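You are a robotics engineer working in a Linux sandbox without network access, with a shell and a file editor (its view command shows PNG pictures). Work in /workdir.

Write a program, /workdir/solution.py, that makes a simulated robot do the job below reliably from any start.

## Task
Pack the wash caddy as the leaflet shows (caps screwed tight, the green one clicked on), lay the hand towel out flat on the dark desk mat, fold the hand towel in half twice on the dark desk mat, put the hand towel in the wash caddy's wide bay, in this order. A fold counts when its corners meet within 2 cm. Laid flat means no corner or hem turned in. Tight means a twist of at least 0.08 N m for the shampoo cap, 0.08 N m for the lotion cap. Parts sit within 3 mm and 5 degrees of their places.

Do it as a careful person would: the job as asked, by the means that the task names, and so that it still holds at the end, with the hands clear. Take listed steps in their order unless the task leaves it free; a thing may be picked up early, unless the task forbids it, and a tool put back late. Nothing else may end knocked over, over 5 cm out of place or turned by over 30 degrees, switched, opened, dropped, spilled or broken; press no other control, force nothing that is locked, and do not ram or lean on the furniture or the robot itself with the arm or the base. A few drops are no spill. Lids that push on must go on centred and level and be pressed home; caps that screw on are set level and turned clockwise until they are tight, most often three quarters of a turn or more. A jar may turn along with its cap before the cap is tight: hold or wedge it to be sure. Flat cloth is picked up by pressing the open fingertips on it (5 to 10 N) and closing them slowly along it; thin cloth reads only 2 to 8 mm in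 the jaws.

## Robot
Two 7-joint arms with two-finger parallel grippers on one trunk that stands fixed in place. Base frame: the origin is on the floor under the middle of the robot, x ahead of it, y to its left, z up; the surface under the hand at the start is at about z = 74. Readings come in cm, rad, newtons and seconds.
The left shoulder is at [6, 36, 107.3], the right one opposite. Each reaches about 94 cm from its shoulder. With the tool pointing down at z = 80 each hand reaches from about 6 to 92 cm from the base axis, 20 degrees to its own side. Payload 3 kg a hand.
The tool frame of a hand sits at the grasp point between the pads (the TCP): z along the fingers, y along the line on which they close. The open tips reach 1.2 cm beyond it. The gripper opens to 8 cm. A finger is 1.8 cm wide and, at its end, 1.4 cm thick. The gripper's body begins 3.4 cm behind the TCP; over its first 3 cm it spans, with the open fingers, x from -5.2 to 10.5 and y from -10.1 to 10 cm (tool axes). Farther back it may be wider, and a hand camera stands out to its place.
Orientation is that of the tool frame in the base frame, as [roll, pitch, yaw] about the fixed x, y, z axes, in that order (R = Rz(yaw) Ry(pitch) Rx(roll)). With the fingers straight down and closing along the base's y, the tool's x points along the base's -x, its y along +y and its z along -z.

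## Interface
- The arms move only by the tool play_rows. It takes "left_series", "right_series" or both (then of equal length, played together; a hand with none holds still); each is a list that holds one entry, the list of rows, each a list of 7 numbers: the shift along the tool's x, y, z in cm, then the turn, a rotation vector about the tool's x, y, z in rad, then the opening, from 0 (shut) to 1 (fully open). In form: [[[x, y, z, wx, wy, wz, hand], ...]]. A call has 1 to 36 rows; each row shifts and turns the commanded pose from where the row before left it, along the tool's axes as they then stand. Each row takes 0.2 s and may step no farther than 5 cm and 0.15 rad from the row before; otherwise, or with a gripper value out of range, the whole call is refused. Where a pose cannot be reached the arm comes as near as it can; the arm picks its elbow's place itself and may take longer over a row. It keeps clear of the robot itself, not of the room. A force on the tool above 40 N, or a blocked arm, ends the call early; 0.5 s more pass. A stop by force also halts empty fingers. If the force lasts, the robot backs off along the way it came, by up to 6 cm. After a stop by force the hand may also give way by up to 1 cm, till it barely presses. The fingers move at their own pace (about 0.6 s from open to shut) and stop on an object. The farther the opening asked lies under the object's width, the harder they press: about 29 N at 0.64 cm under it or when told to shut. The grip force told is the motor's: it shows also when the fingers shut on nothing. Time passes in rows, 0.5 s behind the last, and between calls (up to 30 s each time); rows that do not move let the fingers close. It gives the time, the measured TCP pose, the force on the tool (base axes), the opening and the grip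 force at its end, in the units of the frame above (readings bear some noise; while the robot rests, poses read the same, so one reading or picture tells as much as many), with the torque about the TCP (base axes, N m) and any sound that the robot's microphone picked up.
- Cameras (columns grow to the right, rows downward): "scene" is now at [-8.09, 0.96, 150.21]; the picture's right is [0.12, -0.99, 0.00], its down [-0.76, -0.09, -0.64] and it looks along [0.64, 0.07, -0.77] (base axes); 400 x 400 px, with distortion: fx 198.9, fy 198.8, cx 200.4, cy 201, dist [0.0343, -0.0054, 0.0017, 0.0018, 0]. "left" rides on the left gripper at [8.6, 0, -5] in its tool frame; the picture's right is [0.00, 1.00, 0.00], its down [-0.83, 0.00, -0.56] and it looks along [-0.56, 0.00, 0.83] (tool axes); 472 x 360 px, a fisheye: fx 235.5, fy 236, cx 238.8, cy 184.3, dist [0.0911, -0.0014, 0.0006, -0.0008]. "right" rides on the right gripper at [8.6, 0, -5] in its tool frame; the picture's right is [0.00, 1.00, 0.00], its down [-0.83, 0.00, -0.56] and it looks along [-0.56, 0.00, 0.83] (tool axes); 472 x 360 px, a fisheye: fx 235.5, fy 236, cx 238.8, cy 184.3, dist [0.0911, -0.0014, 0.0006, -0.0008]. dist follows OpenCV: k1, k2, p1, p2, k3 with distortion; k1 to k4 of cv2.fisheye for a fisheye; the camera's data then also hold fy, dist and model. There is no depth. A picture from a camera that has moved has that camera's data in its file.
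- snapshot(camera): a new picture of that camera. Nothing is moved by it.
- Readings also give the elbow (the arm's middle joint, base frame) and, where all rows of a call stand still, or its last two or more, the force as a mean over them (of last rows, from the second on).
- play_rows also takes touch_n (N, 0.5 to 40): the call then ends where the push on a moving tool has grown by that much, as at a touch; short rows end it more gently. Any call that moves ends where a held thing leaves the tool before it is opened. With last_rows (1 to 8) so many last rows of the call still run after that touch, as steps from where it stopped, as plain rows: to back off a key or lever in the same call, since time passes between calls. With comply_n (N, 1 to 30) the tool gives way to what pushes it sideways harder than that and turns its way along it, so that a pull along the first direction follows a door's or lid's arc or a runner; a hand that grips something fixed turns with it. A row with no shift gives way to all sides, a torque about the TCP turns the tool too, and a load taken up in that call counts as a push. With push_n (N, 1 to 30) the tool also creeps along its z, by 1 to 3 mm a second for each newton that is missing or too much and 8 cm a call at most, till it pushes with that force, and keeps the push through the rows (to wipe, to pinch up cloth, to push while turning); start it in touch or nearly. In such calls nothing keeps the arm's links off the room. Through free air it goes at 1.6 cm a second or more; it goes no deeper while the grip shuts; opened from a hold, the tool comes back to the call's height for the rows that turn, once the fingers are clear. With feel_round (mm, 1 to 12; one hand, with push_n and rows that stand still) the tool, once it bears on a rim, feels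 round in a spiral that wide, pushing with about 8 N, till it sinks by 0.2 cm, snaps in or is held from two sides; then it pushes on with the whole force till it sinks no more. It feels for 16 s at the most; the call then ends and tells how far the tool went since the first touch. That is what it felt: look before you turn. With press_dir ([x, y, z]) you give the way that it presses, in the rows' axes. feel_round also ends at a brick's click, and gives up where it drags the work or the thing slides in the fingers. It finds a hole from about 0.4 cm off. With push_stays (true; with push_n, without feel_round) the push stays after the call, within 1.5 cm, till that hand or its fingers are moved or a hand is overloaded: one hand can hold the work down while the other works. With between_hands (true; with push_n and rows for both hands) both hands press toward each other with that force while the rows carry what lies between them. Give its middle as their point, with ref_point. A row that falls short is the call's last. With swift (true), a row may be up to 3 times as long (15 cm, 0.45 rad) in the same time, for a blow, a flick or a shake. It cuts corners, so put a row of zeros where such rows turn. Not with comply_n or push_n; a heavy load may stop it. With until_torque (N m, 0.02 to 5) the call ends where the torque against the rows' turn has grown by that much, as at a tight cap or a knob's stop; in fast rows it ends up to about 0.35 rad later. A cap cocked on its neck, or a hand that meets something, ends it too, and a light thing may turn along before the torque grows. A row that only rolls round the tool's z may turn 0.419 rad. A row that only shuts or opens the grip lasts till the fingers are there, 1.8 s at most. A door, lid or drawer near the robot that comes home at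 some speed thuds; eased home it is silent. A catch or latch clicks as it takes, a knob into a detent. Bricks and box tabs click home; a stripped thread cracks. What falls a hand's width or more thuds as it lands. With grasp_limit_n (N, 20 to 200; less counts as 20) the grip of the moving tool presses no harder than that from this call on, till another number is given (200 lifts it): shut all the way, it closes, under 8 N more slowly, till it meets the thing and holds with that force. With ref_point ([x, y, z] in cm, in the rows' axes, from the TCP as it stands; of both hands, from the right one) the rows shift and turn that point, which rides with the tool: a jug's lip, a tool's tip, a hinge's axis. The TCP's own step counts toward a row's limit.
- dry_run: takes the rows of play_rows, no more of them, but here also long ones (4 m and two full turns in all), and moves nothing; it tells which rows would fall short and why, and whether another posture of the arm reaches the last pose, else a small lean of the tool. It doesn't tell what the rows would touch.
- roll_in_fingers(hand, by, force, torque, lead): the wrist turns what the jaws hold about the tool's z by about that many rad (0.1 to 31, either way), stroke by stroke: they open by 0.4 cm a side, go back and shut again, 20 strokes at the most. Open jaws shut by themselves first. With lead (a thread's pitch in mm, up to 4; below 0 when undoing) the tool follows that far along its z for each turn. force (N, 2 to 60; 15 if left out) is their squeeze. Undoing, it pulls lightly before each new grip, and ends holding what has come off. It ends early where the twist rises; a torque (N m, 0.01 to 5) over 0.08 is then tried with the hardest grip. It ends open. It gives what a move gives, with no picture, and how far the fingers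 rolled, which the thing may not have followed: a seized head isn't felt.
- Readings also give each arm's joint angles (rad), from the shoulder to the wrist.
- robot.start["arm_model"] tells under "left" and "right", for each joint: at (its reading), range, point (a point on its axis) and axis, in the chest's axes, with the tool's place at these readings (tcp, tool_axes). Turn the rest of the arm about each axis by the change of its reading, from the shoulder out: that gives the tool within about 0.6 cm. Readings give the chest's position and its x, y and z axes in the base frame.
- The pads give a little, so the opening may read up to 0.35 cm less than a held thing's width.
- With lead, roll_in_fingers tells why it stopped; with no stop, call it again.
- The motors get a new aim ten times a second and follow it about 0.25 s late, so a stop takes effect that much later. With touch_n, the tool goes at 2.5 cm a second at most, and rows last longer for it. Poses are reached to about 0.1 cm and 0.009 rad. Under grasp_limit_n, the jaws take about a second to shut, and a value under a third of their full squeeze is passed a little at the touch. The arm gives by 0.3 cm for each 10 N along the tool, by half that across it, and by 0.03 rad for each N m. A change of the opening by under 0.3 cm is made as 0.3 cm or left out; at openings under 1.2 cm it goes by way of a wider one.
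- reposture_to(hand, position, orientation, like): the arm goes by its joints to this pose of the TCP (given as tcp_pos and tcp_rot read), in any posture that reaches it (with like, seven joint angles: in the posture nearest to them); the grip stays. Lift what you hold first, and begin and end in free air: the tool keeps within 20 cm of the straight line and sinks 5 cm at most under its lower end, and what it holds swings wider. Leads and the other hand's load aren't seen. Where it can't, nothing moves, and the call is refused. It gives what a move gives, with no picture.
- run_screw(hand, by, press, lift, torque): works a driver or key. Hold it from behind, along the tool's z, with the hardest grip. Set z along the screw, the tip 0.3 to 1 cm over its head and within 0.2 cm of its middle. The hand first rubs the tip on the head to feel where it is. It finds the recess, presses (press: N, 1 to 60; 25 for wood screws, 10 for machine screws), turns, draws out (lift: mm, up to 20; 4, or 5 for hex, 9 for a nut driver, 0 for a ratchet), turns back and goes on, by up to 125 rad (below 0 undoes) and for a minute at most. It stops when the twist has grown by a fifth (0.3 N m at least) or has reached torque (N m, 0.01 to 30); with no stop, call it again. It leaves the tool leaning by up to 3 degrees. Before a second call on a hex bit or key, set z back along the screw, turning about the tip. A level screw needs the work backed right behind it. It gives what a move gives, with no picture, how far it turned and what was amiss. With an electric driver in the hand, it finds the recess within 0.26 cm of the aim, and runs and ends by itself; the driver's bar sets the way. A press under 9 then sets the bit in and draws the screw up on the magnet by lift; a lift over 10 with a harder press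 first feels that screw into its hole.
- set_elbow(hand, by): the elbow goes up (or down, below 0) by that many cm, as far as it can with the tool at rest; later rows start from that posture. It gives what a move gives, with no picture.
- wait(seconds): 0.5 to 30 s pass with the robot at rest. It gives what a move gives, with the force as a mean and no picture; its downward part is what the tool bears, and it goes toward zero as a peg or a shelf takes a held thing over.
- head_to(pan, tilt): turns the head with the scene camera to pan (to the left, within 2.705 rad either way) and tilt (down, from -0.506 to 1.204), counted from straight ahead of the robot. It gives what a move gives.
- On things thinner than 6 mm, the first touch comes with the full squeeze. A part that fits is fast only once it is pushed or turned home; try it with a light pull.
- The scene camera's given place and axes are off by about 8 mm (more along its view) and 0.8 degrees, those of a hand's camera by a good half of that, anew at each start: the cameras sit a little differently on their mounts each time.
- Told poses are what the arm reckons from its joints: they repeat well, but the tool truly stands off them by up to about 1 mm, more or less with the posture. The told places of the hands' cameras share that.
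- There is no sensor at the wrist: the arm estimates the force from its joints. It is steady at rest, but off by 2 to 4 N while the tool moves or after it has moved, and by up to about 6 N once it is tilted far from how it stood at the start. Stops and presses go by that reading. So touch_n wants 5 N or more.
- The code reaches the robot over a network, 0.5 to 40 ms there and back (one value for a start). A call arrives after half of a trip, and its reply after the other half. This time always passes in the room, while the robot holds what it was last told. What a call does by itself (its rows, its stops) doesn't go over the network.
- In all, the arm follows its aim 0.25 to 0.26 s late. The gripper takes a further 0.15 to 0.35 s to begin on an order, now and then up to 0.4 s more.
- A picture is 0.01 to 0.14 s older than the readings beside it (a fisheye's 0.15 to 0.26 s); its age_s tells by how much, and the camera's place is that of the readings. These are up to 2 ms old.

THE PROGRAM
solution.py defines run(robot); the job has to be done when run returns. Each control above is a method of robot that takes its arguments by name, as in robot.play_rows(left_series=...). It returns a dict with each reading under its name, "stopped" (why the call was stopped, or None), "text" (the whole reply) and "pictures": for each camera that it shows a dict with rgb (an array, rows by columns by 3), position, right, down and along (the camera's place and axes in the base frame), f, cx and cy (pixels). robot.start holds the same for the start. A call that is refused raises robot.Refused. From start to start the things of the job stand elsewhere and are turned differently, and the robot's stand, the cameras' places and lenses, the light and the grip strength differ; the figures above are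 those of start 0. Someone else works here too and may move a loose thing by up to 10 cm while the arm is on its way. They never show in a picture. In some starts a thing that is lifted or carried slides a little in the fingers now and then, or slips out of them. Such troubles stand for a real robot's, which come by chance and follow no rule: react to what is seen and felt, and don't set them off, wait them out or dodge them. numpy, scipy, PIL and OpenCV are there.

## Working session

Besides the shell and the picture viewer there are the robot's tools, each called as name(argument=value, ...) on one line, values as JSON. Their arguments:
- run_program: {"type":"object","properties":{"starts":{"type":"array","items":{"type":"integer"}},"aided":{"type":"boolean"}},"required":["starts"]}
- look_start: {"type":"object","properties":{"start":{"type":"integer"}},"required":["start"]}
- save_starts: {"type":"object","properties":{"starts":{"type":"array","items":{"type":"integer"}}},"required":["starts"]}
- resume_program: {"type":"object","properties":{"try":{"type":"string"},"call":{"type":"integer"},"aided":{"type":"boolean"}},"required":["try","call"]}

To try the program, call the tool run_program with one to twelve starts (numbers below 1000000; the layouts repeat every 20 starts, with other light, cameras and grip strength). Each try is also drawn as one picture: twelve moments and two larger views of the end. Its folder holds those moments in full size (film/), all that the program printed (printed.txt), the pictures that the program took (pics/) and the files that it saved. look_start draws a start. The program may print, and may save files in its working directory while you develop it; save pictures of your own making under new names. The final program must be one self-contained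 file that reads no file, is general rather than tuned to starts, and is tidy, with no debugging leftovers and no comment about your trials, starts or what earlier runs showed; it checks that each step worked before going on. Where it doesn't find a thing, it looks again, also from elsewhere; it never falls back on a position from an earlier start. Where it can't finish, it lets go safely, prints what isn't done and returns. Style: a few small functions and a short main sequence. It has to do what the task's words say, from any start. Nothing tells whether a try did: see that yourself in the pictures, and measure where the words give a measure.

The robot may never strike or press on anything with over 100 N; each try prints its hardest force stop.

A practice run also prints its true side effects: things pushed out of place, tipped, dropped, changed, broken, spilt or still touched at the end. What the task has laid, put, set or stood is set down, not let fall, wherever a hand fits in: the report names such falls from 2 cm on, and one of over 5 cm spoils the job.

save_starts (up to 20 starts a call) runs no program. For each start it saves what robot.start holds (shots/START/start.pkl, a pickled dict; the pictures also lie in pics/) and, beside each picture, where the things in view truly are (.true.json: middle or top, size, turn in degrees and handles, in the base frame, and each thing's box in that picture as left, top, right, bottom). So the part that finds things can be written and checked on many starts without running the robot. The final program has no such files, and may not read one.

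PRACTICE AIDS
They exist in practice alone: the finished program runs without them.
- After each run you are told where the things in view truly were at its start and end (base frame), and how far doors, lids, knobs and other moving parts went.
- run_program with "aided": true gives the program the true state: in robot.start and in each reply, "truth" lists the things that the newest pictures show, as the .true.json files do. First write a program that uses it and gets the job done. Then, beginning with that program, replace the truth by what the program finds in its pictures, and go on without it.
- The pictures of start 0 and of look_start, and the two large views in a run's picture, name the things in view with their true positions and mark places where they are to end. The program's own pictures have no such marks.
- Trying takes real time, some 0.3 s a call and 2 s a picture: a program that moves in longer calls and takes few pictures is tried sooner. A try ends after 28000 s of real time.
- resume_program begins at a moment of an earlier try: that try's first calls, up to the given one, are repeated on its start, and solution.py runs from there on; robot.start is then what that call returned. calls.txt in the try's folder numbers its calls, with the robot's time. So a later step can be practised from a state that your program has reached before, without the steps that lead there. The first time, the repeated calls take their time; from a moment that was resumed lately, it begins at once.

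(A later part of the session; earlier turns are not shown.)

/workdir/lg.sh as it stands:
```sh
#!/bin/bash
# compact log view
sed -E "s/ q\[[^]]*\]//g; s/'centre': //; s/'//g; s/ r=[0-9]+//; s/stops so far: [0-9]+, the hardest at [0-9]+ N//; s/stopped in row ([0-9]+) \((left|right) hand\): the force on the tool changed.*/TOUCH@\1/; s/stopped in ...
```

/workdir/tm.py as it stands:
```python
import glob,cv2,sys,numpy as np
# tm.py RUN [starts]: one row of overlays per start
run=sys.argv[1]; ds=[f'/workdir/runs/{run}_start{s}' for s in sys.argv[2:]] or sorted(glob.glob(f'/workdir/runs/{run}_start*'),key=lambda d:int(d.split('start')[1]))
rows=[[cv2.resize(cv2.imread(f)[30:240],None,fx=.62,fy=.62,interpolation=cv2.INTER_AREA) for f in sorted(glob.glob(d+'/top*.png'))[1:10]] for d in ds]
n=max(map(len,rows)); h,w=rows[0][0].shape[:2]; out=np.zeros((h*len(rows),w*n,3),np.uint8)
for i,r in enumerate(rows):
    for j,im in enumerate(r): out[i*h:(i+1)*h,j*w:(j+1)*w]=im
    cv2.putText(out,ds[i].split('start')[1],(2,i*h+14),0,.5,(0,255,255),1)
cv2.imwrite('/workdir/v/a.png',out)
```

run_program(starts=[0,1,2,3,4,6,7,8,9,13,18,19], aided=true)

```text
start 0: the program ran to its end; ended at 229 s after 93 calls; force stops 0; side effects: none; picture: runs/025_start0/film.png
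truly, at the start (base frame, cm): shampoo bottle middle [45.0, -27.8, 79.4], turned -90.0 degrees; lotion bottle middle [62.0, -27.8, 79.4], turned -90.0 degrees; mist bottle middle [53.5, -27.8, 80.2], turned -90.0 degrees; shampoo cap middle [53.5, -34.5, 75.4], turned -90.0 degrees; lotion cap middle [45.0, -34.5, 75.4], turned -90.0 degrees; mist cap middle [62.0, -34.5, 76.2], turned -90.0 degrees; hand towel middle [54.9, 31.5, 76.6], its own corners [[47.3, 41.1, 74.3], [59.6, 38.6, 74.3], [69.5, 27.6, 74.6], [53.3, 38.6, 76.8]], 23% lying open; dark desk mat top [58.5, 9.0, 74.0], turned -90.0 degrees; wash caddy's wide bay top [53.5, -2.4, 74.6], turned -90.0 degrees; wash caddy middle [53.5, -7.0, 76.3], turned -90.0 degrees; wash caddy leaflet middle [81.2, -4.0, 87.3], turned -86.0 degrees; bottle tray middle [53.5, -31.0, 74.6], turned -90.0 degrees
truly, at the end (base frame, cm): shampoo bottle middle [45.0, -27.8, 79.4], turned -90.0 degrees; lotion bottle middle [62.0, -27.8, 79.4], turned -90.0 degrees; mist bottle middle [53.5, -27.8, 80.2], turned -90.0 degrees; shampoo cap middle [53.5, -34.5, 75.4], turned -90.0 degrees; lotion cap middle [45.0, -34.5, 75.4], turned -90.0 degrees; hand towel middle [54.6, 42.1, 74.6], its own corners [[63.1, 67.0, 75.2], [40.7, 51.9, 74.3], [61.8, 16.8, 74.8], [39.9, 32.8, 75.0]], 61% lying open; dark desk mat top [58.5, 9.0, 74.0], turned -90.0 degrees; wash caddy's wide bay top [53.5, -2.4, 74.6], turned -90.0 degrees; socket bar switch middle [93.9, 34.8, 82.1], turned to -6.0 degrees (shut -6.0, open 6.0); wash caddy middle [53.5, -7.0, 76.3], turned -90.0 degrees
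truly, parts that move: socket bar switch turns from -6 (shut) to 6 (open) degrees: -6 at the start, -6 to -6 on the way, -6 at the end
a pose was out of reach
give up a pose was out of reach

start 1: the program ran to its end; ended at 356 s after 151 calls; force stops 0; side effects: none; picture: runs/025_start1/film.png
truly, at the start (base frame, cm): shampoo bottle middle [50.0, -42.8, 79.4], turned -90.0 degrees; lotion bottle middle [67.0, -42.8, 79.4], turned -90.0 degrees; mist bottle middle [58.5, -42.8, 80.2], turned -90.0 degrees; shampoo cap middle [58.5, -49.5, 75.4], turned -90.0 degrees; lotion cap middle [50.0, -49.5, 75.4], turned -90.0 degrees; mist cap middle [67.0, -49.5, 76.2], turned -90.0 degrees; hand towel middle [59.9, 16.5, 76.6], its own corners [[52.3, 26.1, 74.3], [64.6, 23.6, 74.3], [74.5, 12.6, 74.6], [58.3, 23.6, 76.8]], 23% lying open; dark desk mat top [63.5, -6.0, 74.0], turned -90.0 degrees; wash caddy's wide bay top [58.5, -17.4, 74.6], turned -90.0 degrees; wash caddy middle [58.5, -22.0, 76.3], turned -90.0 degrees; bottle tray middle [58.5, -46.0, 74.6], turned -90.0 degrees; wash caddy leaflet middle [86.7, -20.3, 87.3], turned -92.0 degrees
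truly, at the end (base frame, cm): shampoo bottle middle [50.0, -42.8, 79.4], turned -90.0 degrees; lotion bottle middle [67.0, -42.8, 79.4], turned -90.0 degrees; mist bottle middle [58.5, -42.8, 80.2], turned -90.0 degrees; shampoo cap middle [58.5, -49.5, 75.4], turned -90.0 degrees; lotion cap middle [50.0, -49.5, 75.4], turned -90.0 degrees; mist cap middle [67.0, -49.5, 76.2], turned -90.0 degrees; hand towel middle [57.1, -16.7, 76.1], its own corners [[48.2, -22.5, 76.1], [47.9, -21.0, 77.2], [47.3, -23.4, 74.9], [47.2, -23.4, 75.6]], 24% lying open; dark desk mat top [63.5, -6.0, 74.0], turned -90.0 degrees; wash caddy's wide bay top [58.5, -17.4, 74.6], turned -90.0 degrees; wash caddy middle [58.5, -22.0, 76.3], turned -90.0 degrees; bottle tray middle [58.5, -46.0, 74.6], turned -90.0 degrees; wash caddy leaflet middle [86.7, -20.3, 87.3], turned -92.0 degrees
truly, parts that move: socket bar switch turns from -6 (shut) to 6 (open) degrees: -6 at the start, -6 to -6 on the way, -6 at the end

start 2: the program ran to its end; ended at 392 s after 169 calls; force stops 0; side effects: none; picture: runs/025_start2/film.png
truly, at the start (base frame, cm): shampoo bottle middle [45.0, -32.8, 79.4], turned -90.0 degrees; lotion bottle middle [62.0, -32.8, 79.4], turned -90.0 degrees; mist bottle middle [53.5, -32.8, 80.2], turned -90.0 degrees; shampoo cap middle [53.5, -39.5, 75.4], turned -90.0 degrees; lotion cap middle [45.0, -39.5, 75.4], turned -90.0 degrees; mist cap middle [62.0, -39.5, 76.2], turned -90.0 degrees; hand towel middle [54.9, 26.5, 76.6], its own corners [[47.3, 36.1, 74.3], [59.6, 33.6, 74.3], [69.5, 22.6, 74.6], [53.3, 33.6, 76.8]], 23% lying open; dark desk mat top [58.5, 4.0, 74.0], turned -90.0 degrees; wash caddy's wide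 bay top [53.5, -7.4, 74.6], turned -90.0 degrees; bottle tray middle [53.5, -36.0, 74.6], turned -90.0 degrees; wash caddy middle [53.5, -12.0, 76.3], turned -90.0 degrees; wash caddy leaflet middle [82.3, -11.5, 87.3], turned -92.0 degrees
truly, at the end (base frame, cm): shampoo bottle middle [45.0, -32.8, 79.4], turned -90.0 degrees; lotion bottle middle [62.0, -32.8, 79.4], turned -90.0 degrees; mist bottle middle [53.5, -32.8, 80.2], turned -90.0 degrees; shampoo cap middle [53.5, -39.5, 75.4], turned -90.0 degrees; lotion cap middle [45.0, -39.5, 75.4], turned -90.0 degrees; mist cap middle [62.0, -39.5, 76.2], turned -90.0 degrees; hand towel middle [53.1, -7.5, 75.9], its own corners [[44.3, -14.6, 76.9], [44.2, -14.4, 76.2], [44.9, -16.0, 75.6], [43.4, -14.8, 74.9]], 26% lying open; dark desk mat top [58.5, 4.0, 74.0], turned -90.0 degrees; wash caddy's wide bay top [53.5, -7.4, 74.6], turned -90.0 degrees; wash caddy middle [53.5, -12.0, 76.3], turned -90.0 degrees; bottle tray middle [53.5, -36.0, 74.6], turned -90.0 degrees; wash caddy leaflet middle [82.3, -11.5, 87.3], turned -92.0 degrees
truly, parts that move: socket bar switch turns from -6 (shut) to 6 (open) degrees: -6 at the start, -6 to -6 on the way, -6 at the end

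start 3: the program ran to its end; ended at 368 s after 154 calls; force stops 2, the hardest at 40 N; side effects: none; picture: runs/025_start3/film.png
truly, at the start (base frame, cm): shampoo bottle middle [45.0, -47.8, 79.4], turned -90.0 degrees; lotion bottle middle [62.0, -47.8, 79.4], turned -90.0 degrees; mist bottle middle [53.5, -47.8, 80.2], turned -90.0 degrees; shampoo cap middle [53.5, -54.5, 75.4], turned -90.0 degrees; lotion cap middle [45.0, -54.5, 75.4], turned -90.0 degrees; mist cap middle [62.0, -54.5, 76.2], turned -90.0 degrees; hand towel middle [54.9, 11.5, 76.6], its own corners [[47.3, 21.1, 74.3], [59.6, 18.6, 74.3], [69.5, 7.6, 74.6], [53.3, 18.6, 76.8]], 23% lying open; dark desk mat top [58.5, -11.0, 74.0], turned -90.0 degrees; wash caddy's wide bay top [53.5, -22.4, 74.6], turned -90.0 degrees; bottle tray middle [53.5, -51.0, 74.6], turned -90.0 degrees; wash caddy middle [53.5, -27.0, 76.3], turned -90.0 degrees; wash caddy leaflet middle [82.9, -26.4, 87.3], turned -93.0 degrees; socket bar switch middle [93.9, 14.8, 82.1], turned to -6.0 degrees (shut -6.0, open 6.0)
truly, at the end (base frame, cm): shampoo bottle middle [45.0, -47.8, 79.4], turned -90.0 degrees; lotion bottle middle [62.0, -47.8, 79.4], turned -90.0 degrees; mist bottle middle [53.5, -47.8, 80.2], turned -90.0 degrees; shampoo cap middle [53.5, -54.5, 75.4], turned -90.0 degrees; lotion cap middle [45.0, -54.5, 75.4], turned -90.0 degrees; mist cap middle [62.0, -54.5, 76.2], turned -90.0 degrees; hand towel middle [53.2, -22.3, 75.8], its own corners [[43.5, -29.0, 76.0], [43.4, -28.3, 77.2], [44.0, -29.9, 75.0], [44.0, -29.7, 75.6]], 26% lying open; dark desk mat top [58.5, -11.0, 74.0], turned -90.0 degrees; wash caddy's wide bay top [53.5, -22.4, 74.6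], turned -90.0 degrees; wash caddy middle [53.5, -27.0, 76.3], turned -90.0 degrees; bottle tray middle [53.5, -51.0, 74.6], turned -90.0 degrees; wash caddy leaflet middle [82.9, -26.4, 87.3], turned -93.0 degrees
truly, parts that move: socket bar switch turns from -6 (shut) to 6 (open) degrees: -6 at the start, -6 to -6 on the way, -6 at the end

start 4: the program ran to its end; ended at 363 s after 152 calls; force stops 0; side effects: none; picture: runs/025_start4/film.png
truly, at the start (base frame, cm): shampoo bottle middle [40.0, -37.8, 79.4], turned -90.0 degrees; lotion bottle middle [57.0, -37.8, 79.4], turned -90.0 degrees; mist bottle middle [48.5, -37.8, 80.2], turned -90.0 degrees; shampoo cap middle [48.5, -44.5, 75.4], turned -90.0 degrees; lotion cap middle [40.0, -44.5, 75.4], turned -90.0 degrees; mist cap middle [57.0, -44.5, 76.2], turned -90.0 degrees; hand towel middle [49.9, 21.5, 76.6], its own corners [[42.3, 31.1, 74.3], [54.6, 28.6, 74.3], [64.5, 17.6, 74.6], [48.3, 28.6, 76.8]], 23% lying open; dark desk mat top [53.5, -1.0, 74.0], turned -90.0 degrees; wash caddy's wide bay top [48.5, -12.4, 74.6], turned -90.0 degrees; wash caddy middle [48.5, -17.0, 76.3], turned -90.0 degrees; bottle tray middle [48.5, -41.0, 74.6], turned -90.0 degrees; socket bar switch middle [88.9, 24.8, 82.1], turned to -6.0 degrees (shut -6.0, open 6.0); wash caddy leaflet middle [78.2, -13.7, 87.3], turned -99.0 degrees
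truly, at the end (base frame, cm): shampoo bottle middle [40.0, -37.8, 79.4], turned -90.0 degrees; lotion bottle middle [57.0, -37.8, 79.4], turned -90.0 degrees; mist bottle middle [48.5, -37.8, 80.2], turned -90.0 degrees; shampoo cap middle [48.5, -44.5, 75.4], turned -90.0 degrees; lotion cap middle [40.0, -44.5, 75.4], turned -90.0 degrees; mist cap middle [57.0, -44.5, 76.2], turned -90.0 degrees; hand towel middle [48.2, -11.9, 75.8], its own corners [[38.9, -17.6, 76.1], [39.0, -16.7, 77.2], [38.6, -20.4, 75.1], [38.4, -19.5, 75.6]], 28% lying open; dark desk mat top [53.5, -1.0, 74.0], turned -90.0 degrees; wash caddy's wide bay top [48.5, -12.4, 74.6], turned -90.0 degrees; wash caddy middle [48.5, -17.0, 76.3], turned -90.0 degrees; bottle tray middle [48.5, -41.0, 74.6], turned -90.0 degrees; wash caddy leaflet middle [78.2, -13.7, 87.3], turned -99.0 degrees
truly, parts that move: socket bar switch turns from -6 (shut) to 6 (open) degrees: -6 at the start, -6 to -6 on the way, -6 at the end

start 6: the program ran to its end; ended at 324 s after 132 calls; force stops 0; side effects: hand towel on the floor; picture: runs/025_start6/film.png
truly, at the start (base frame, cm): shampoo bottle middle [35.0, -47.8, 79.4], turned -90.0 degrees; lotion bottle middle [52.0, -47.8, 79.4], turned -90.0 degrees; mist bottle middle [43.5, -47.8, 80.2], turned -90.0 degrees; shampoo cap middle [43.5, -54.5, 75.4], turned -90.0 degrees; lotion cap middle [35.0, -54.5, 75.4], turned -90.0 degrees; mist cap middle [52.0, -54.5, 76.2], turned -90.0 degrees; hand towel middle [44.9, 11.5, 76.6], its own corners [[37.3, 21.1, 74.3], [49.6, 18.6, 74.3], [59.5, 7.6, 74.6], [43.3, 18.6, 76.8]], 23% lying open; dark desk mat top [48.5, -11.0, 74.0], turned -90.0 degrees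; wash caddy's wide bay top [43.5, -22.4, 74.6], turned -90.0 degrees; wash caddy middle [43.5, -27.0, 76.3], turned -90.0 degrees; socket bar switch middle [83.9, 14.8, 82.1], turned to -6.0 degrees (shut -6.0, open 6.0); wash caddy leaflet middle [71.5, -25.4, 87.3], turned -92.0 degrees; bottle tray middle [43.5, -51.0, 74.6], turned -90.0 degrees
truly, at the end (base frame, cm): shampoo bottle middle [35.0, -47.8, 79.4], turned -90.0 degrees; lotion bottle middle [52.0, -47.8, 79.4], turned -90.0 degrees; mist bottle middle [43.5, -47.8, 80.2], turned -90.0 degrees; shampoo cap middle [43.5, -54.5, 75.4], turned -90.0 degrees; lotion cap middle [35.0, -54.5, 75.4], turned -90.0 degrees; mist cap middle [52.0, -54.5, 76.2], turned -90.0 degrees; dark desk mat top [48.5, -11.0, 74.0], turned -90.0 degrees; wash caddy's wide bay top [43.5, -22.4, 74.6], turned -90.0 degrees; wash caddy middle [43.5, -27.0, 76.3], turned -90.0 degrees; bottle tray middle [43.5, -51.0, 74.6], turned -90.0 degrees; wash caddy leaflet middle [71.5, -25.4, 87.3], turned -92.0 degrees
truly, parts that move: socket bar switch turns from -6 (shut) to 6 (open) degrees: -6 at the start, -6 to -6 on the way, -6 at the end
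a pose was out of reach
give up cannot see the towel

start 7: the program ran to its end; ended at 373 s after 152 calls; force stops 1, the hardest at 40 N; side effects: none; picture: runs/025_start7/film.png
truly, at the start (base frame, cm): shampoo bottle middle [40.0, -47.8, 79.4], turned -90.0 degrees; lotion bottle middle [57.0, -47.8, 79.4], turned -90.0 degrees; mist bottle middle [48.5, -47.8, 80.2], turned -90.0 degrees; shampoo cap middle [48.5, -54.5, 75.4], turned -90.0 degrees; lotion cap middle [40.0, -54.5, 75.4], turned -90.0 degrees; mist cap middle [57.0, -54.5, 76.2], turned -90.0 degrees; hand towel middle [49.9, 11.5, 76.6], its own corners [[42.3, 21.1, 74.3], [54.6, 18.6, 74.3], [64.5, 7.6, 74.6], [48.3, 18.6, 76.8]], 23% lying open; dark desk mat top [53.5, -11.0, 74.0], turned -90.0 degrees; wash caddy's wide bay top [48.5, -22.4, 74.6], turned -90.0 degrees; wash caddy middle [48.5, -27.0, 76.3], turned -90.0 degrees; socket bar switch middle [88.9, 14.8, 82.1], turned to -6.0 degrees (shut -6.0, open 6.0); bottle tray middle [48.5, -51.0, 74.6], turned -90.0 degrees; wash caddy leaflet middle [75.5, -28.0, 87.3], turned -90.0 degrees
truly, at the end (base frame, cm): shampoo bottle middle [40.0, -47.8, 79.4], turned -90.0 degrees; lotion bottle middle [57.0, -47.8, 79.4], turned -90.0 degrees; mist bottle middle [48.5, -47.8, 80.2], turned -90.0 degrees; shampoo cap middle [48.5, -54.5, 75.4], turned -90.0 degrees; lotion cap middle [40.0, -54.5, 75.4], turned -90.0 degrees; mist cap middle [57.0, -54.5, 76.2], turned -90.0 degrees; hand towel middle [47.4, -22.5, 75.8], its own corners [[37.9, -29.6, 75.9], [38.5, -29.2, 77.2], [38.2, -30.0, 74.9], [38.4, -29.9, 75.5]], 26% lying open; dark desk mat top [53.5, -11.0, 74.0], turned -90.0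 degrees; wash caddy's wide bay top [48.5, -22.4, 74.6], turned -90.0 degrees; wash caddy middle [48.5, -27.0, 76.3], turned -90.0 degrees; bottle tray middle [48.5, -51.0, 74.6], turned -90.0 degrees; wash caddy leaflet middle [75.5, -28.0, 87.3], turned -90.0 degrees
truly, parts that move: socket bar switch turns from -6 (shut) to 6 (open) degrees: -6 at the start, -6 to -6 on the way, -6 at the end

start 8: the program ran to its end; ended at 356 s after 152 calls; force stops 0; side effects: none; picture: runs/025_start8/film.png
truly, at the start (base frame, cm): shampoo bottle middle [45.0, -37.8, 79.4], turned -90.0 degrees; lotion bottle middle [62.0, -37.8, 79.4], turned -90.0 degrees; mist bottle middle [53.5, -37.8, 80.2], turned -90.0 degrees; shampoo cap middle [53.5, -44.5, 75.4], turned -90.0 degrees; lotion cap middle [45.0, -44.5, 75.4], turned -90.0 degrees; mist cap middle [62.0, -44.5, 76.2], turned -90.0 degrees; hand towel middle [54.9, 21.5, 76.6], its own corners [[47.3, 31.1, 74.3], [59.6, 28.6, 74.3], [69.5, 17.6, 74.6], [53.3, 28.6, 76.8]], 23% lying open; dark desk mat top [58.5, -1.0, 74.0], turned -90.0 degrees; wash caddy's wide bay top [53.5, -12.4, 74.6], turned -90.0 degrees; wash caddy middle [53.5, -17.0, 76.3], turned -90.0 degrees; bottle tray middle [53.5, -41.0, 74.6], turned -90.0 degrees; wash caddy leaflet middle [80.3, -16.0, 87.3], turned -88.0 degrees; socket bar switch middle [93.9, 24.8, 82.1], turned to -6.0 degrees (shut -6.0, open 6.0)
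truly, at the end (base frame, cm): shampoo bottle middle [45.0, -37.8, 79.4], turned -90.0 degrees; lotion bottle middle [62.0, -37.8, 79.4], turned -90.0 degrees; mist bottle middle [53.5, -37.8, 80.2], turned -90.0 degrees; shampoo cap middle [53.5, -44.5, 75.4], turned -90.0 degrees; lotion cap middle [45.0, -44.5, 75.4], turned -90.0 degrees; mist cap middle [62.0, -44.5, 76.2], turned -90.0 degrees; hand towel middle [52.0, -12.7, 75.8], its own corners [[42.7, -19.8, 76.0], [43.6, -19.2, 77.4], [43.3, -21.2, 75.0], [43.5, -20.9, 75.6]], 26% lying open; dark desk mat top [58.5, -1.0, 74.0], turned -90.0 degrees; wash caddy's wide bay top [53.5, -12.4, 74.6], turned -90.0 degrees; wash caddy middle [53.5, -17.0, 76.3], turned -90.0 degrees; bottle tray middle [53.5, -41.0, 74.6], turned -90.0 degrees; wash caddy leaflet middle [80.3, -16.0, 87.3], turned -88.0 degrees
truly, parts that move: socket bar switch turns from -6 (shut) to 6 (open) degrees: -6 at the start, -6 to -6 on the way, -6 at the end

start 9: the program ran to its end; ended at 354 s after 155 calls; force stops 1, the hardest at 40 N; side effects: none; picture: runs/025_start9/film.png
truly, at the start (base frame, cm): shampoo bottle middle [35.0, -32.8, 79.4], turned -90.0 degrees; lotion bottle middle [52.0, -32.8, 79.4], turned -90.0 degrees; mist bottle middle [43.5, -32.8, 80.2], turned -90.0 degrees; shampoo cap middle [43.5, -39.5, 75.4], turned -90.0 degrees; lotion cap middle [35.0, -39.5, 75.4], turned -90.0 degrees; mist cap middle [52.0, -39.5, 76.2], turned -90.0 degrees; hand towel middle [44.9, 26.5, 76.6], its own corners [[37.3, 36.1, 74.3], [49.6, 33.6, 74.3], [59.5, 22.6, 74.6], [43.3, 33.6, 76.8]], 23% lying open; dark desk mat top [48.5, 4.0, 74.0], turned -90.0 degrees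; wash caddy's wide bay top [43.5, -7.4, 74.6], turned -90.0 degrees; wash caddy leaflet middle [70.5, -13.0, 87.3], turned -90.0 degrees; socket bar switch middle [83.9, 29.8, 82.1], turned to -6.0 degrees (shut -6.0, open 6.0); bottle tray middle [43.5, -36.0, 74.6], turned -90.0 degrees; wash caddy middle [43.5, -12.0, 76.3], turned -90.0 degrees
truly, at the end (base frame, cm): shampoo bottle middle [35.0, -32.8, 79.4], turned -90.0 degrees; lotion bottle middle [52.0, -32.8, 79.4], turned -90.0 degrees; mist bottle middle [43.5, -32.8, 80.2], turned -90.0 degrees; shampoo cap middle [43.5, -39.5, 75.4], turned -90.0 degrees; lotion cap middle [35.0, -39.5, 75.4], turned -90.0 degrees; mist cap middle [52.0, -39.5, 76.2], turned -90.0 degrees; hand towel middle [44.0, -7.3, 75.8], its own corners [[34.3, -13.7, 76.0], [34.4, -13.0, 77.4], [35.1, -15.6, 75.1], [35.1, -15.5, 75.8]], 26% lying open; dark desk mat top [48.5, 4.0, 74.0], turned -90.0 degrees; wash caddy's wide bay top [43.5, -7.4, 74.6], turned -90.0 degrees; wash caddy middle [43.5, -12.0, 76.3], turned -90.0 degrees; bottle tray middle [43.5, -36.0, 74.6], turned -90.0 degrees; wash caddy leaflet middle [70.5, -13.0, 87.3], turned -90.0 degrees
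truly, parts that move: socket bar switch turns from -6 (shut) to 6 (open) degrees: -6 at the start, -6 to -6 on the way, -6 at the end

start 13: the program ran to its end; ended at 357 s after 153 calls; force stops 0; side effects: none; picture: runs/025_start13/film.png
truly, at the start (base frame, cm): shampoo bottle middle [35.0, -37.8, 79.4], turned -90.0 degrees; lotion bottle middle [52.0, -37.8, 79.4], turned -90.0 degrees; mist bottle middle [43.5, -37.8, 80.2], turned -90.0 degrees; shampoo cap middle [43.5, -44.5, 75.4], turned -90.0 degrees; lotion cap middle [35.0, -44.5, 75.4], turned -90.0 degrees; mist cap middle [52.0, -44.5, 76.2], turned -90.0 degrees; hand towel middle [44.9, 21.5, 76.6], its own corners [[37.3, 31.1, 74.3], [49.6, 28.6, 74.3], [59.5, 17.6, 74.6], [43.3, 28.6, 76.8]], 23% lying open; dark desk mat top [48.5, -1.0, 74.0], turned -90.0 degrees; wash caddy's wide bay top [43.5, -12.4, 74.6], turned -90.0 degrees; wash caddy middle [43.5, -17.0, 76.3], turned -90.0 degrees; wash caddy leaflet middle [71.8, -15.1, 87.3], turned -84.0 degrees; bottle tray middle [43.5, -41.0, 74.6], turned -90.0 degrees; socket bar switch middle [83.9, 24.8, 82.1], turned to -6.0 degrees (shut -6.0, open 6.0)
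truly, at the end (base frame, cm): shampoo bottle middle [35.0, -37.8, 79.4], turned -90.0 degrees; lotion bottle middle [52.0, -37.8, 79.4], turned -90.0 degrees; mist bottle middle [43.5, -37.8, 80.2], turned -90.0 degrees; shampoo cap middle [43.5, -44.5, 75.4], turned -90.0 degrees; lotion cap middle [35.0, -44.5, 75.4], turned -90.0 degrees; mist cap middle [52.0, -44.5, 76.2], turned -90.0 degrees; hand towel middle [43.5, -11.7, 75.9], its own corners [[34.3, -18.1, 76.1], [34.3, -17.5, 77.3], [33.9, -19.7, 75.1], [33.6, -18.8, 75.6]], 26% lying open; dark desk mat top [48.5, -1.0, 74.0], turned -90.0 degrees; wash caddy's wide bay top [43.5, -12.4, 74.6], turned -90.0 degrees; wash caddy middle [43.5, -17.0, 76.3], turned -90.0 degrees; bottle tray middle [43.5, -41.0, 74.6], turned -90.0 degrees; wash caddy leaflet middle [71.8, -15.1, 87.3], turned -84.0 degrees
truly, parts that move: socket bar switch turns from -6 (shut) to 6 (open) degrees: -6 at the start, -6 to -6 on the way, -6 at the end

start 18: the program ran to its end; ended at 424 s after 171 calls; force stops 0; side effects: none; picture: runs/025_start18/film.png
truly, at the start (base frame, cm): shampoo bottle middle [45.0, -42.8, 79.4], turned -90.0 degrees; lotion bottle middle [62.0, -42.8, 79.4], turned -90.0 degrees; mist bottle middle [53.5, -42.8, 80.2], turned -90.0 degrees; shampoo cap middle [53.5, -49.5, 75.4], turned -90.0 degrees; lotion cap middle [45.0, -49.5, 75.4], turned -90.0 degrees; mist cap middle [62.0, -49.5, 76.2], turned -90.0 degrees; hand towel middle [54.9, 16.5, 76.6], its own corners [[47.3, 26.1, 74.3], [59.6, 23.6, 74.3], [69.5, 12.6, 74.6], [53.3, 23.6, 76.8]], 23% lying open; dark desk mat top [58.5, -6.0, 74.0], turned -90.0 degrees; wash caddy's wide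 bay top [53.5, -17.4, 74.6], turned -90.0 degrees; wash caddy middle [53.5, -22.0, 76.3], turned -90.0 degrees; bottle tray middle [53.5, -46.0, 74.6], turned -90.0 degrees; wash caddy leaflet middle [83.1, -19.7, 87.3], turned -98.0 degrees; socket bar switch middle [93.9, 19.8, 82.1], turned to -6.0 degrees (shut -6.0, open 6.0)
truly, at the end (base frame, cm): shampoo bottle middle [45.0, -42.8, 79.4], turned -90.0 degrees; lotion bottle middle [62.0, -42.8, 79.4], turned -90.0 degrees; mist bottle middle [53.5, -42.8, 80.2], turned -90.0 degrees; shampoo cap middle [53.5, -49.5, 75.4], turned -90.0 degrees; lotion cap middle [45.0, -49.5, 75.4], turned -90.0 degrees; mist cap middle [62.0, -49.5, 76.2], turned -90.0 degrees; hand towel middle [52.8, -17.5, 75.8], its own corners [[44.3, -24.4, 76.9], [43.5, -23.8, 76.4], [43.4, -25.4, 75.8], [43.3, -24.8, 74.9]], 26% lying open; dark desk mat top [58.5, -6.0, 74.0], turned -90.0 degrees; wash caddy's wide bay top [53.5, -17.4, 74.6], turned -90.0 degrees; wash caddy middle [53.5, -22.0, 76.3], turned -90.0 degrees; bottle tray middle [53.5, -46.0, 74.6], turned -90.0 degrees; wash caddy leaflet middle [83.1, -19.7, 87.3], turned -98.0 degrees
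truly, parts that move: socket bar switch turns from -6 (shut) to 6 (open) degrees: -6 at the start, -6 to -6 on the way, -6 at the end

start 19: the program ran to its end; ended at 357 s after 151 calls; force stops 0; side effects: none; picture: runs/025_start19/film.png
truly, at the start (base frame, cm): shampoo bottle middle [50.0, -47.8, 79.4], turned -90.0 degrees; lotion bottle middle [67.0, -47.8, 79.4], turned -90.0 degrees; mist bottle middle [58.5, -47.8, 80.2], turned -90.0 degrees; shampoo cap middle [58.5, -54.5, 75.4], turned -90.0 degrees; lotion cap middle [50.0, -54.5, 75.4], turned -90.0 degrees; mist cap middle [67.0, -54.5, 76.2], turned -90.0 degrees; hand towel middle [59.9, 11.5, 76.6], its own corners [[52.3, 21.1, 74.3], [64.6, 18.6, 74.3], [74.5, 7.6, 74.6], [58.3, 18.6, 76.8]], 23% lying open; dark desk mat top [63.5, -11.0, 74.0], turned -90.0 degrees; wash caddy's wide bay top [58.5, -22.4, 74.6], turned -90.0 degrees; wash caddy middle [58.5, -27.0, 76.3], turned -90.0 degrees; bottle tray middle [58.5, -51.0, 74.6], turned -90.0 degrees; wash caddy leaflet middle [87.0, -24.2, 87.3], turned -83.0 degrees; socket bar switch middle [98.9, 14.8, 82.1], turned to -6.0 degrees (shut -6.0, open 6.0)
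truly, at the end (base frame, cm): shampoo bottle middle [50.0, -47.8, 79.4], turned -90.0 degrees; lotion bottle middle [67.0, -47.8, 79.4], turned -90.0 degrees; mist bottle middle [58.5, -47.8, 80.2], turned -90.0 degrees; shampoo cap middle [58.5, -54.5, 75.4], turned -90.0 degrees; lotion cap middle [50.0, -54.5, 75.4], turned -90.0 degrees; mist cap middle [67.0, -54.5, 76.2], turned -90.0 degrees; hand towel middle [57.6, -23.0, 75.9], its own corners [[49.2, -30.7, 76.1], [50.3, -30.3, 77.3], [48.7, -31.4, 74.9], [49.2, -31.4, 75.5]], 26% lying open; dark desk mat top [63.5, -11.0, 74.0], turned -90.0 degrees; wash caddy's wide bay top [58.5, -22.4, 74.6], turned -90.0 degrees; wash caddy middle [58.5, -27.0, 76.3], turned -90.0 degrees; bottle tray middle [58.5, -51.0, 74.6], turned -90.0 degrees; wash caddy leaflet middle [87.0, -24.2, 87.3], turned -83.0 degrees
truly, parts that move: socket bar switch turns from -6 (shut) to 6 (open) degrees: -6 at the start, -6 to -6 on the way, -6 at the end
a pose was out of reach
```

```bash
cd /workdir; python3 st.py 025; echo; python3 xl.py 025
```

```text
0 tdhtdh[a pose was out of reach][a pose was out of reach] 
1 tdhhFFB flat(27.6,41.3,27.4,41.7) sk-0.1 F1 R(-0.2,-0.7,1.7) L(0.3,-1.6,2.4) | F2 C(-0.1,-0.7)B(-0.7,-0.6)A(-1.6,-0.5) z2.6 M1.7 | F3 C(0.0,-0.1)B(-0.9,0.9)A(-2.4,0.6) z2.3 M2.5
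2 tdhhhFFB flat(27.3,41.4,27.3,41.7) sk0.8 F1 R(-1.4,-0.6,2.4) L(0.8,-1.4,1.9) | F2 C(-0.8,-0.8)B(-1.1,-0.9)A(-2.0,-1.1) z2.0 M2.3 | F3 C(1.2,1.5)B(-0.4,0.8)A(-0.2,0.9) z2.0 M1.9
3 tdhhFFB flat(27.3,41.4,27.7,41.6) sk0.4 F1 R(-0.7,-0.5,1.7) L(0.5,-1.5,2.2) | F2 C(-0.6,-0.5)B(-1.1,-0.9)A(-2.1,-0.8) z2.4 M2.3 | F3 C(-0.2,0.0)B(-0.9,-0.5)A(-1.6,-0.6) z2.2 M1.7
4 tdhhFFB flat(26.8,40.9,27.5,41.7) sk0.5 F1 R(-0.5,-0.4,1.7) L(0.0,-0.8,2.3) | F2 C(-0.6,-0.4)B(-0.9,-0.3)A(-1.1,0.1) z2.4 M1.1 | F3 C(-0.9,-0.2)B(-2.8,0.3)A(-3.7,0.4) z2.1 M3.7
6 tdhhFFB[a pose was out of reach][cannot see the towel] flat(27.0,41.2,27.5,41.2) sk0.5 F1 R(-0.5,-0.4,1.7) L(0.6,-1.3,2.6) | F2 C(-0.4,-0.3)B(-1.4,-0.4)A(-3.1,1.1) z1.9 M3.3
7 tdhhFFB flat(27.7,41.3,27.2,41.6) sk0.1 F1 R(-0.4,-0.7,1.4) L(0.5,-1.2,2.3) | F2 C(-0.3,-0.6)B(-0.7,-1.3)A(-1.5,-0.9) z2.6 M1.7 | F3 C(-0.1,0.2)B(-0.4,-0.3)A(-0.8,0.3) z2.3 M0.9
8 tdhhFFB flat(27.7,41.0,27.4,41.7) sk0.2 F1 R(-0.1,-0.3,1.6) L(0.7,-1.1,2.1) | F2 C(0.0,-0.3)B(-0.6,-0.9)A(-1.3,-0.4) z2.5 M1.4 | F3 C(-0.3,0.2)B(-1.4,-0.6)A(-2.0,0.3) z2.4 M2.0
9 tdhhFFB flat(27.5,41.3,27.6,41.7) sk0.2 F1 R(-0.4,-0.2,1.7) L(0.4,-1.2,2.1) | F2 C(-0.3,-0.2)B(-0.9,-0.5)A(-1.4,-0.2) z2.5 M1.4 | F3 C(-0.1,0.0)B(-1.9,-0.8)A(-2.6,-0.7) z2.3 M2.7
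13 tdhhFFB flat(27.0,40.9,27.6,41.7) sk0.4 F1 R(-0.6,-0.6,1.7) L(0.8,-1.3,2.0) | F2 C(-0.7,-0.6)B(-0.8,-0.4)A(-1.8,-0.3) z2.5 M1.8 | F3 C(-0.9,-0.3)B(-1.6,0.4)A(-2.2,0.4) z2.2 M2.2
18 tdfhhFFB flat(27.4,41.4,27.6,41.6) sk0.3 F1 R(-0.9,-0.4,2.1) L(0.7,-1.4,1.8) | F2 C(-0.4,-0.3)B(-0.7,-0.3)A(-1.5,-0.3) z2.4 M1.5 | F3 C(0.6,0.1)B(-1.0,0.2)A(-0.4,1.0) z2.0 M1.6
19 tdhhFFB[a pose was out of reach] flat(27.4,41.3,27.4,41.7) sk0.3 F1 R(-0.1,-0.2,1.6) L(-0.2,-1.1,2.6) | F2 C(-0.0,-0.2)B(-0.4,-0.5)A(-0.8,-0.2) z2.5 M0.8 | F3 C(0.0,0.5)B(-0.7,0.5)A(-1.1,1.6) z2.4 M1.9

0 
1 lat3=1.2 d3=2.5 pre (-0.1,-0.7)(-0.7,-0.6)(-1.6,-0.5) j2.2 k2.5 l2.6 b2.5 i2.5
2 lat3=2 d3=2.5 pre (-0.8,-0.8)(-1.1,-0.9)(-2.0,-1.2) k1.7 l1.9 b2.1 i2.0 j1.9
3 lat3=2 d3=2.5 pre (-0.6,-0.5)(-1.1,-0.9)(-2.1,-0.9) l2.1 b1.9 i1.7 j1.2 k1.6
4 lat3=1.2 d3=2.5 pre (-0.6,-0.4)(-0.9,-0.3)(-1.1, 0.1) b3.0 i3.6 j3.7 k3.8 l3.7
6 lat3=2 d3=2.5 pre (-0.4,-0.3)(-1.4,-0.4)(-3.1, 1.0) j2.8
7 lat3=2.7 d3=2.5 pre (-0.3,-0.6)(-0.7,-1.3)(-1.4,-0.9) k1.3 l1.4 b1.2 i1.2 j0.9
8 lat3=2.7 d3=2.5 pre ( 0.0,-0.3)(-0.6,-0.9)(-1.3,-0.4) l1.8 b1.5 i1.8 j2.0 k2.1
9 lat3=2 d3=2.5 pre (-0.3,-0.2)(-0.9,-0.5)(-1.4,-0.2) b2.1 i2.5 j2.3 k2.5 l2.5
13 lat3=1.2 d3=2.5 pre (-0.7,-0.6)(-0.8,-0.4)(-1.8,-0.3) l1.8 b2.0 i2.3 j2.1 k2.2
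18 lat3=2 d3=2.5 pre (-0.4,-0.3)(-0.7,-0.3)(-1.5,-0.3) l1.1 b1.1 i1.4 j1.3 k1.6
19 lat3=2 d3=2.5 pre (-0.0,-0.2)(-0.4,-0.5)(-0.8,-0.1) b1.5 i1.8 j1.8 k1.6 l1.9
('Xb', -9, 0) 10 all( 1.3, 0.2) CBA ( 0.2, 0.5)(-0.0, 0.4)(-0.1, 0.7) sd ( 0.6, 0.7, 0.4, 0.6, 1.0, 0.7) Mch,M ( 1.0, 1.9)
('Xi', -9, 0) 10 all( 1.3, 0.1) CBA ( 0.1, 0.5)(-0.3, 0.5)(-0.5, 0.6) sd ( 0.7, 0.7, 0.5, 0.6, 1.1, 0.7) Mch,M ( 1.3, 1.9)
('Xj', -9, 0) 11 all( 1.3, 0.2) CBA ( 0.0, 0.5)(-0.4, 0.7)(-0.3, 0.6) sd ( 0.6, 0.6, 0.6, 0.6, 1.1, 0.8) Mch,M ( 1.1, 2.0)
('Xk', -9, 0) 10 all( 1.3, 0.1) CBA ( 0.2, 0.5)(-0.1, 0.4)(-0.4, 0.6) sd ( 0.6, 0.6, 0.7, 0.5, 1.2, 0.7) Mch,M ( 1.2, 1.9)
('Xl', -9, 0) 10 all( 1.5, 0.2) CBA ( 0.1, 0.5)(-0.2, 0.4)(-0.2, 0.6) sd ( 0.5, 0.6, 0.6, 0.6, 1.0, 0.7) Mch,M ( 1.2, 1.9)
('Xb', 1.2, 2.5) 3 all( 0.0,-0.3) CBA (-0.1, 0.3)(-0.4, 0.4)(-0.7, 0.3) sd ( 0.4, 0.1, 0.3, 0.4, 0.7, 0.3) Mch,M ( 1.2, 2.5)
('Xi', 1.2, 2.5) 3 all(-0.0,-0.5) CBA (-0.2, 0.4)(-0.7, 0.5)(-0.8, 0.4) sd ( 0.4, 0.2, 0.5, 0.4, 0.9, 0.3) Mch,M ( 1.3, 2.5)
('Xj', 1.2, 2.5) 3 all( 0.0,-0.5) CBA (-0.1, 0.3)(-0.5, 0.7)(-0.5, 0.6) sd ( 0.3, 0.2, 0.6, 0.2, 1.0, 0.3) Mch,M ( 1.1, 2.2)
('Xk', 1.2, 2.5) 3 all(-0.1,-0.5) CBA (-0.1, 0.4)(-0.8, 0.5)(-0.8, 0.5) sd ( 0.2, 0.1, 0.7, 0.3, 1.0, 0.2) Mch,M ( 1.1, 2.5)
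('Xl', 1.2, 2.5) 3 all( 0.1,-0.4) CBA (-0.1, 0.5)(-0.3, 0.9)(-0.8, 0.5) sd ( 0.2, 0.2, 0.8, 0.6, 1.1, 0.4) Mch,M ( 1.5, 2.6)
('Xb', 2, 2.5) 5 all( 1.9, 0.5) CBA ( 0.3, 0.4)( 0.3, 0.3)( 0.5, 0.7) sd ( 0.7, 0.9, 0.4, 0.7, 0.8, 1.0) Mch,M ( 1.3, 1.9)
('Xi', 2, 2.5) 5 all( 1.9, 0.4) CBA ( 0.4, 0.5)(-0.3, 0.3)( 0.6, 0.8) sd ( 0.6, 0.9, 0.5, 0.7, 0.9, 1.0) Mch,M ( 1.4, 1.8)
('Xj', 2, 2.5) 6 all( 1.8, 0.4) CBA ( 0.4, 0.5)(-0.3, 0.4)( 0.6, 0.6) sd ( 0.6, 0.8, 0.5, 0.8, 0.8, 1.1) Mch,M ( 1.4, 1.9)
('Xk', 2, 2.5) 5 all( 1.9, 0.4) CBA ( 0.4, 0.7)(-0.1, 0.2)( 0.7, 0.9) sd ( 0.6, 0.7, 0.6, 0.7, 1.0, 0.9) Mch,M ( 1.5, 1.6)
('Xl', 2, 2.5) 5 all( 2.2, 0.6) CBA ( 0.3, 0.6)(-0.2, 0.3)( 0.3, 0.5) sd ( 0.6, 0.8, 0.5, 0.8, 0.8, 1.0) Mch,M ( 1.6, 1.9)
('Xb', 2.7, 2.5) 2 all( 1.8, 0.3) CBA ( 0.1, 0.7)( 0.1, 0.5)( 0.1, 0.7) sd ( 0.2, 0.1, 0.2, 0.2, 0.3, 0.0) Mch,M ( 0.8, 1.3)
('Xi', 2.7, 2.5) 2 all( 1.8, 0.3) CBA (-0.1, 0.6)(-0.1, 0.4)(-0.1, 0.6) sd ( 0.3, 0.2, 0.3, 0.2, 0.4, 0.0) Mch,M ( 0.7, 1.5)
('Xj', 2.7, 2.5) 2 all( 1.8, 0.2) CBA (-0.2, 0.6)(-0.1, 0.6)(-0.1, 0.7) sd ( 0.2, 0.1, 0.5, 0.3, 0.6, 0.2) Mch,M ( 1.0, 1.5)
('Xk', 2.7, 2.5) 2 all( 2.0, 0.4) CBA (-0.1, 0.6)(-0.3, 0.3)(-0.3, 0.5) sd ( 0.2, 0.0, 0.4, 0.2, 0.5, 0.2) Mch,M ( 0.8, 1.7)
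('Xl', 2.7, 2.5) 2 all( 1.9, 0.3) CBA (-0.1, 0.6)(-0.2, 0.4)(-0.2, 0.6) sd ( 0.2, 0.2, 0.2, 0.2, 0.3, 0.0) Mch,M ( 0.8, 1.6)
```

```bash
cd /workdir
for s in 0 6 19; do echo == $s; ./lg.sh runs/025_start$s/log.txt | grep -B4 -A3 -E "TROUBLE|GIVE" | cut -c1-300; done; for s in 3 7 9; do ./lg.sh runs/025_start$s/log.txt | grep -B2 -A1 OVERLOAD | cut -c1-200; done; python3 xl.py 025 -v | head -12 | sed -E 's/ [ijkl][0-9.]+(\([^)]*\)){3}//g'; python3 tm.py 025 0 2 4 6 9 18
```

```text
== 0
MOVES [hem,diagonal,faint hem,tip,tip,tip,tip,middle]
MOVE hem
 #91 t=224.0 l:p[61.98,65.13,80.29] F[-0.5,-1.8,2.4] g3.98
 #92 t=228.2 r:p[41.62,29.3,94.44] F[1.2,0.9,0.7] g5.02 right hand out of reach,approached as far as the arm can: row 17 (row 17: the arm would meet the other arm; short by 0.5 cm and 0.0 rad)
TROUBLE a pose was out of reach
 #93 t=228.9 r:p[41.62,29.27,94.52] F[1.5,0.7,0.5] g5.02 right hand out of reach,approached as far as the arm can: row 1 (row 1: the arm would meet the other arm; short by 2.4 cm and 0.0 rad)
GIVE UP a pose was out of reach
== 6
 #124 snap left
Xj [[44.0,-24.04,77.5,-1.58,-0.0,0.0]] [[33.5,-28.3,76.4],[34.7,-27.1,77.5],[34.4,-29.9,75.3],[34.0,-29.2,75.7]]
 #125 t=308.3 l:p[37.05,-23.92,97.72] F[0.0,-0.6,-0.9] g1.71
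 #126 t=309.8 l:p[25.58,-24.02,97.97] F[0.4,1.2,-2.5] g1.71 left hand out of reach,approached as far as the arm can: row 5 (row 5: the arm would meet the other arm; short by 0.5 cm and 0.0 rad)
TROUBLE a pose was out of reach
 #127 t=317.5 {touch_n: 10} l:p[25.54,-23.96,79.96] F[-2.0,1.8,-0.7] g1.71
 #128 t=318.4 {touch_n: 10} l:p[25.57,-23.97,78.93] F[-1.3,-0.3,1.6] g1.71
 #129 t=320.0 l:p[25.56,-23.97,78.92] F[-0.9,-0.5,1.2] g4.99
 #130 t=321.1 l:p[25.63,-23.99,83.96] F[-0.8,-0.9,-1.7] g4.99
 #131 t=324.0 l:p[43.48,-22.42,95.95] F[-2.4,0.2,-0.6] g8.0
 #132 snap left
GIVE UP cannot see the towel
== 19
Xl [[60.18,-23.96,77.41,-1.57,-0.1,0.11]] [[50.0,-31.1,76.1],[51.0,-30.5,77.3],[49.5,-31.7,74.9],[49.9,-31.7,75.5]]
 #148 snap left
REL3 [[60.18,-23.96,77.41,-1.57,-0.1,0.11]] [[50.0,-31.1,76.1],[51.0,-30.5,77.3],[49.5,-31.7,74.9],[49.9,-31.7,75.5]]
 #149 t=353.6 {push_n: 8,press_dir: [0.1,-0.1,0.99]} l:p[62.9,-23.98,77.41] F[-2.1,-0.4,9.3] g7.99 left hand out of reach,approached as far as the arm can: row 12 (row 12: the arm is stretched; short by 0.2 cm and 0.0 rad)
TROUBLE a pose was out of reach
 #150 t=356.6 l:p[58.52,-22.51,95.44] F[0.4,1.0,1.3] g7.99
 #151 snap left
LEAF [87.0,-24.2,87.3] [58.5,-27.0,76.3]
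 #84 t=219.3 {touch_n: 5} l:p[40.21,39.44,75.68] F[-1.4,2.4,2.4] g4.96 TOUCH@11
 #85 t=220.6 {push_n: 7,press_dir: [0.2,-0.08,0.98]} l:p[40.23,39.44,75.65] F[0.0,0.5,6.6] g4.96
 #86 t=221.6 {push_n: 7,press_dir: [0.2,-0.08,0.98]} l:p[40.57,39.51,75.63] F[0.2,3.6,-1.9] g3.0 OVERLOAD@3
SNAG OVERLOAD@3
 #87 t=222.7 {push_n: 7,press_dir: [0.2,-0.08,0.98]} l:p[41.58,39.52,75.58] F[-1.4,-0.1,5.7] g1.54 OVERLOAD@3
SNAG OVERLOAD@3
 #88 t=224.5 {push_n: 7,press_dir: [0.2,-0.08,0.98]} l:p[42.75,39.57,75.56] F[-4.2,1.1,7.3] g0.46 
 #66 t=172.6 {touch_n: 5} l:p[39.58,41.23,75.71] F[-3.5,0.5,-1.1] g4.99 TOUCH@11
 #67 t=173.9 {push_n: 7,press_dir: [0.2,-0.08,0.98]} l:p[39.59,41.24,75.68] F[-2.5,0.5,5.2] g4.99
 #68 t=175.0 {push_n: 7,press_dir: [0.2,-0.08,0.98]} l:p[39.95,41.25,75.61] F[-1.2,-2.2,-1.0] g3.5 OVERLOAD@3
SNAG OVERLOAD@3
 #69 t=178.1 {push_n: 7,press_dir: [0.2,-0.08,0.98]} l:p[42.09,41.01,75.55] F[-2.8,-1.8,7.8] g0.43 
 #28 t=63.9 {touch_n: 5} r:p[35.07,15.62,75.48] F[-0.1,2.0,1.1] g4.0
 #29 t=65.0 {push_n: 7,press_dir: [0.0,0.0,1.0]} r:p[35.05,15.67,75.15] F[-1.8,-1.9,5.4] g4.0
 #30 t=66.7 {push_n: 7,press_dir: [0.0,0.0,1.0]} r:p[35.11,15.74,75.14] F[-2.2,2.0,0.3] g1.79 OVERLOAD@4
SNAG OVERLOAD@4
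 #31 t=68.8 {push_n: 7,press_dir: [0.0,0.0,1.0]} r:p[35.09,15.79,75.14] F[-1.8,2.0,7.0] g0.41 
0 
1 lat3=1.2 d3=2.5 pre (-0.1,-0.7)(-0.7,-0.6)(-1.6,-0.5) b2.5( 0.3, 0.5)( 0.0, 1.2)(-0.7, 0.8)
2 lat3=2 d3=2.5 pre (-0.8,-0.8)(-1.1,-0.9)(-2.0,-1.2) b2.1( 1.9, 2.6)( 0.9, 1.7)( 2.0, 2.1)
3 lat3=2 d3=2.5 pre (-0.6,-0.5)(-1.1,-0.9)(-2.1,-0.9) b1.9( 0.3, 0.4)( 0.3, 0.2)( 0.5,-0.1)
4 lat3=1.2 d3=2.5 pre (-0.6,-0.4)(-0.9,-0.3)(-1.1, 0.1) b3.0(-0.7, 0.3)(-0.8, 0.4)(-1.9, 0.0)
6 lat3=2 d3=2.5 pre (-0.4,-0.3)(-1.4,-0.4)(-3.1, 1.0)
7 lat3=2.7 d3=2.5 pre (-0.3,-0.6)(-0.7,-1.3)(-1.4,-0.9) b1.2( 0.3, 0.8)( 0.2, 0.6)( 0.3, 0.7)
8 lat3=2.7 d3=2.5 pre ( 0.0,-0.3)(-0.6,-0.9)(-1.3,-0.4) b1.5(-0.1, 0.6)(-0.1, 0.3)(-0.2, 0.6)
9 lat3=2 d3=2.5 pre (-0.3,-0.2)(-0.9,-0.5)(-1.4,-0.2) b2.1( 0.1,-0.0)(-0.4,-0.3)(-0.5,-0.7)
13 lat3=1.2 d3=2.5 pre (-0.7,-0.6)(-0.8,-0.4)(-1.8,-0.3) b2.0(-0.1, 0.2)(-0.4, 0.2)(-0.2, 0.3)
18 lat3=2 d3=2.5 pre (-0.4,-0.3)(-0.7,-0.3)(-1.5,-0.3) b1.1( 0.7, 0.4)(-0.1, 0.3)( 1.1, 0.7)
19 lat3=2 d3=2.5 pre (-0.0,-0.2)(-0.4,-0.5)(-0.8,-0.1) b1.5( 0.1, 0.6)( 0.3, 1.1)( 0.0, 1.4)
```

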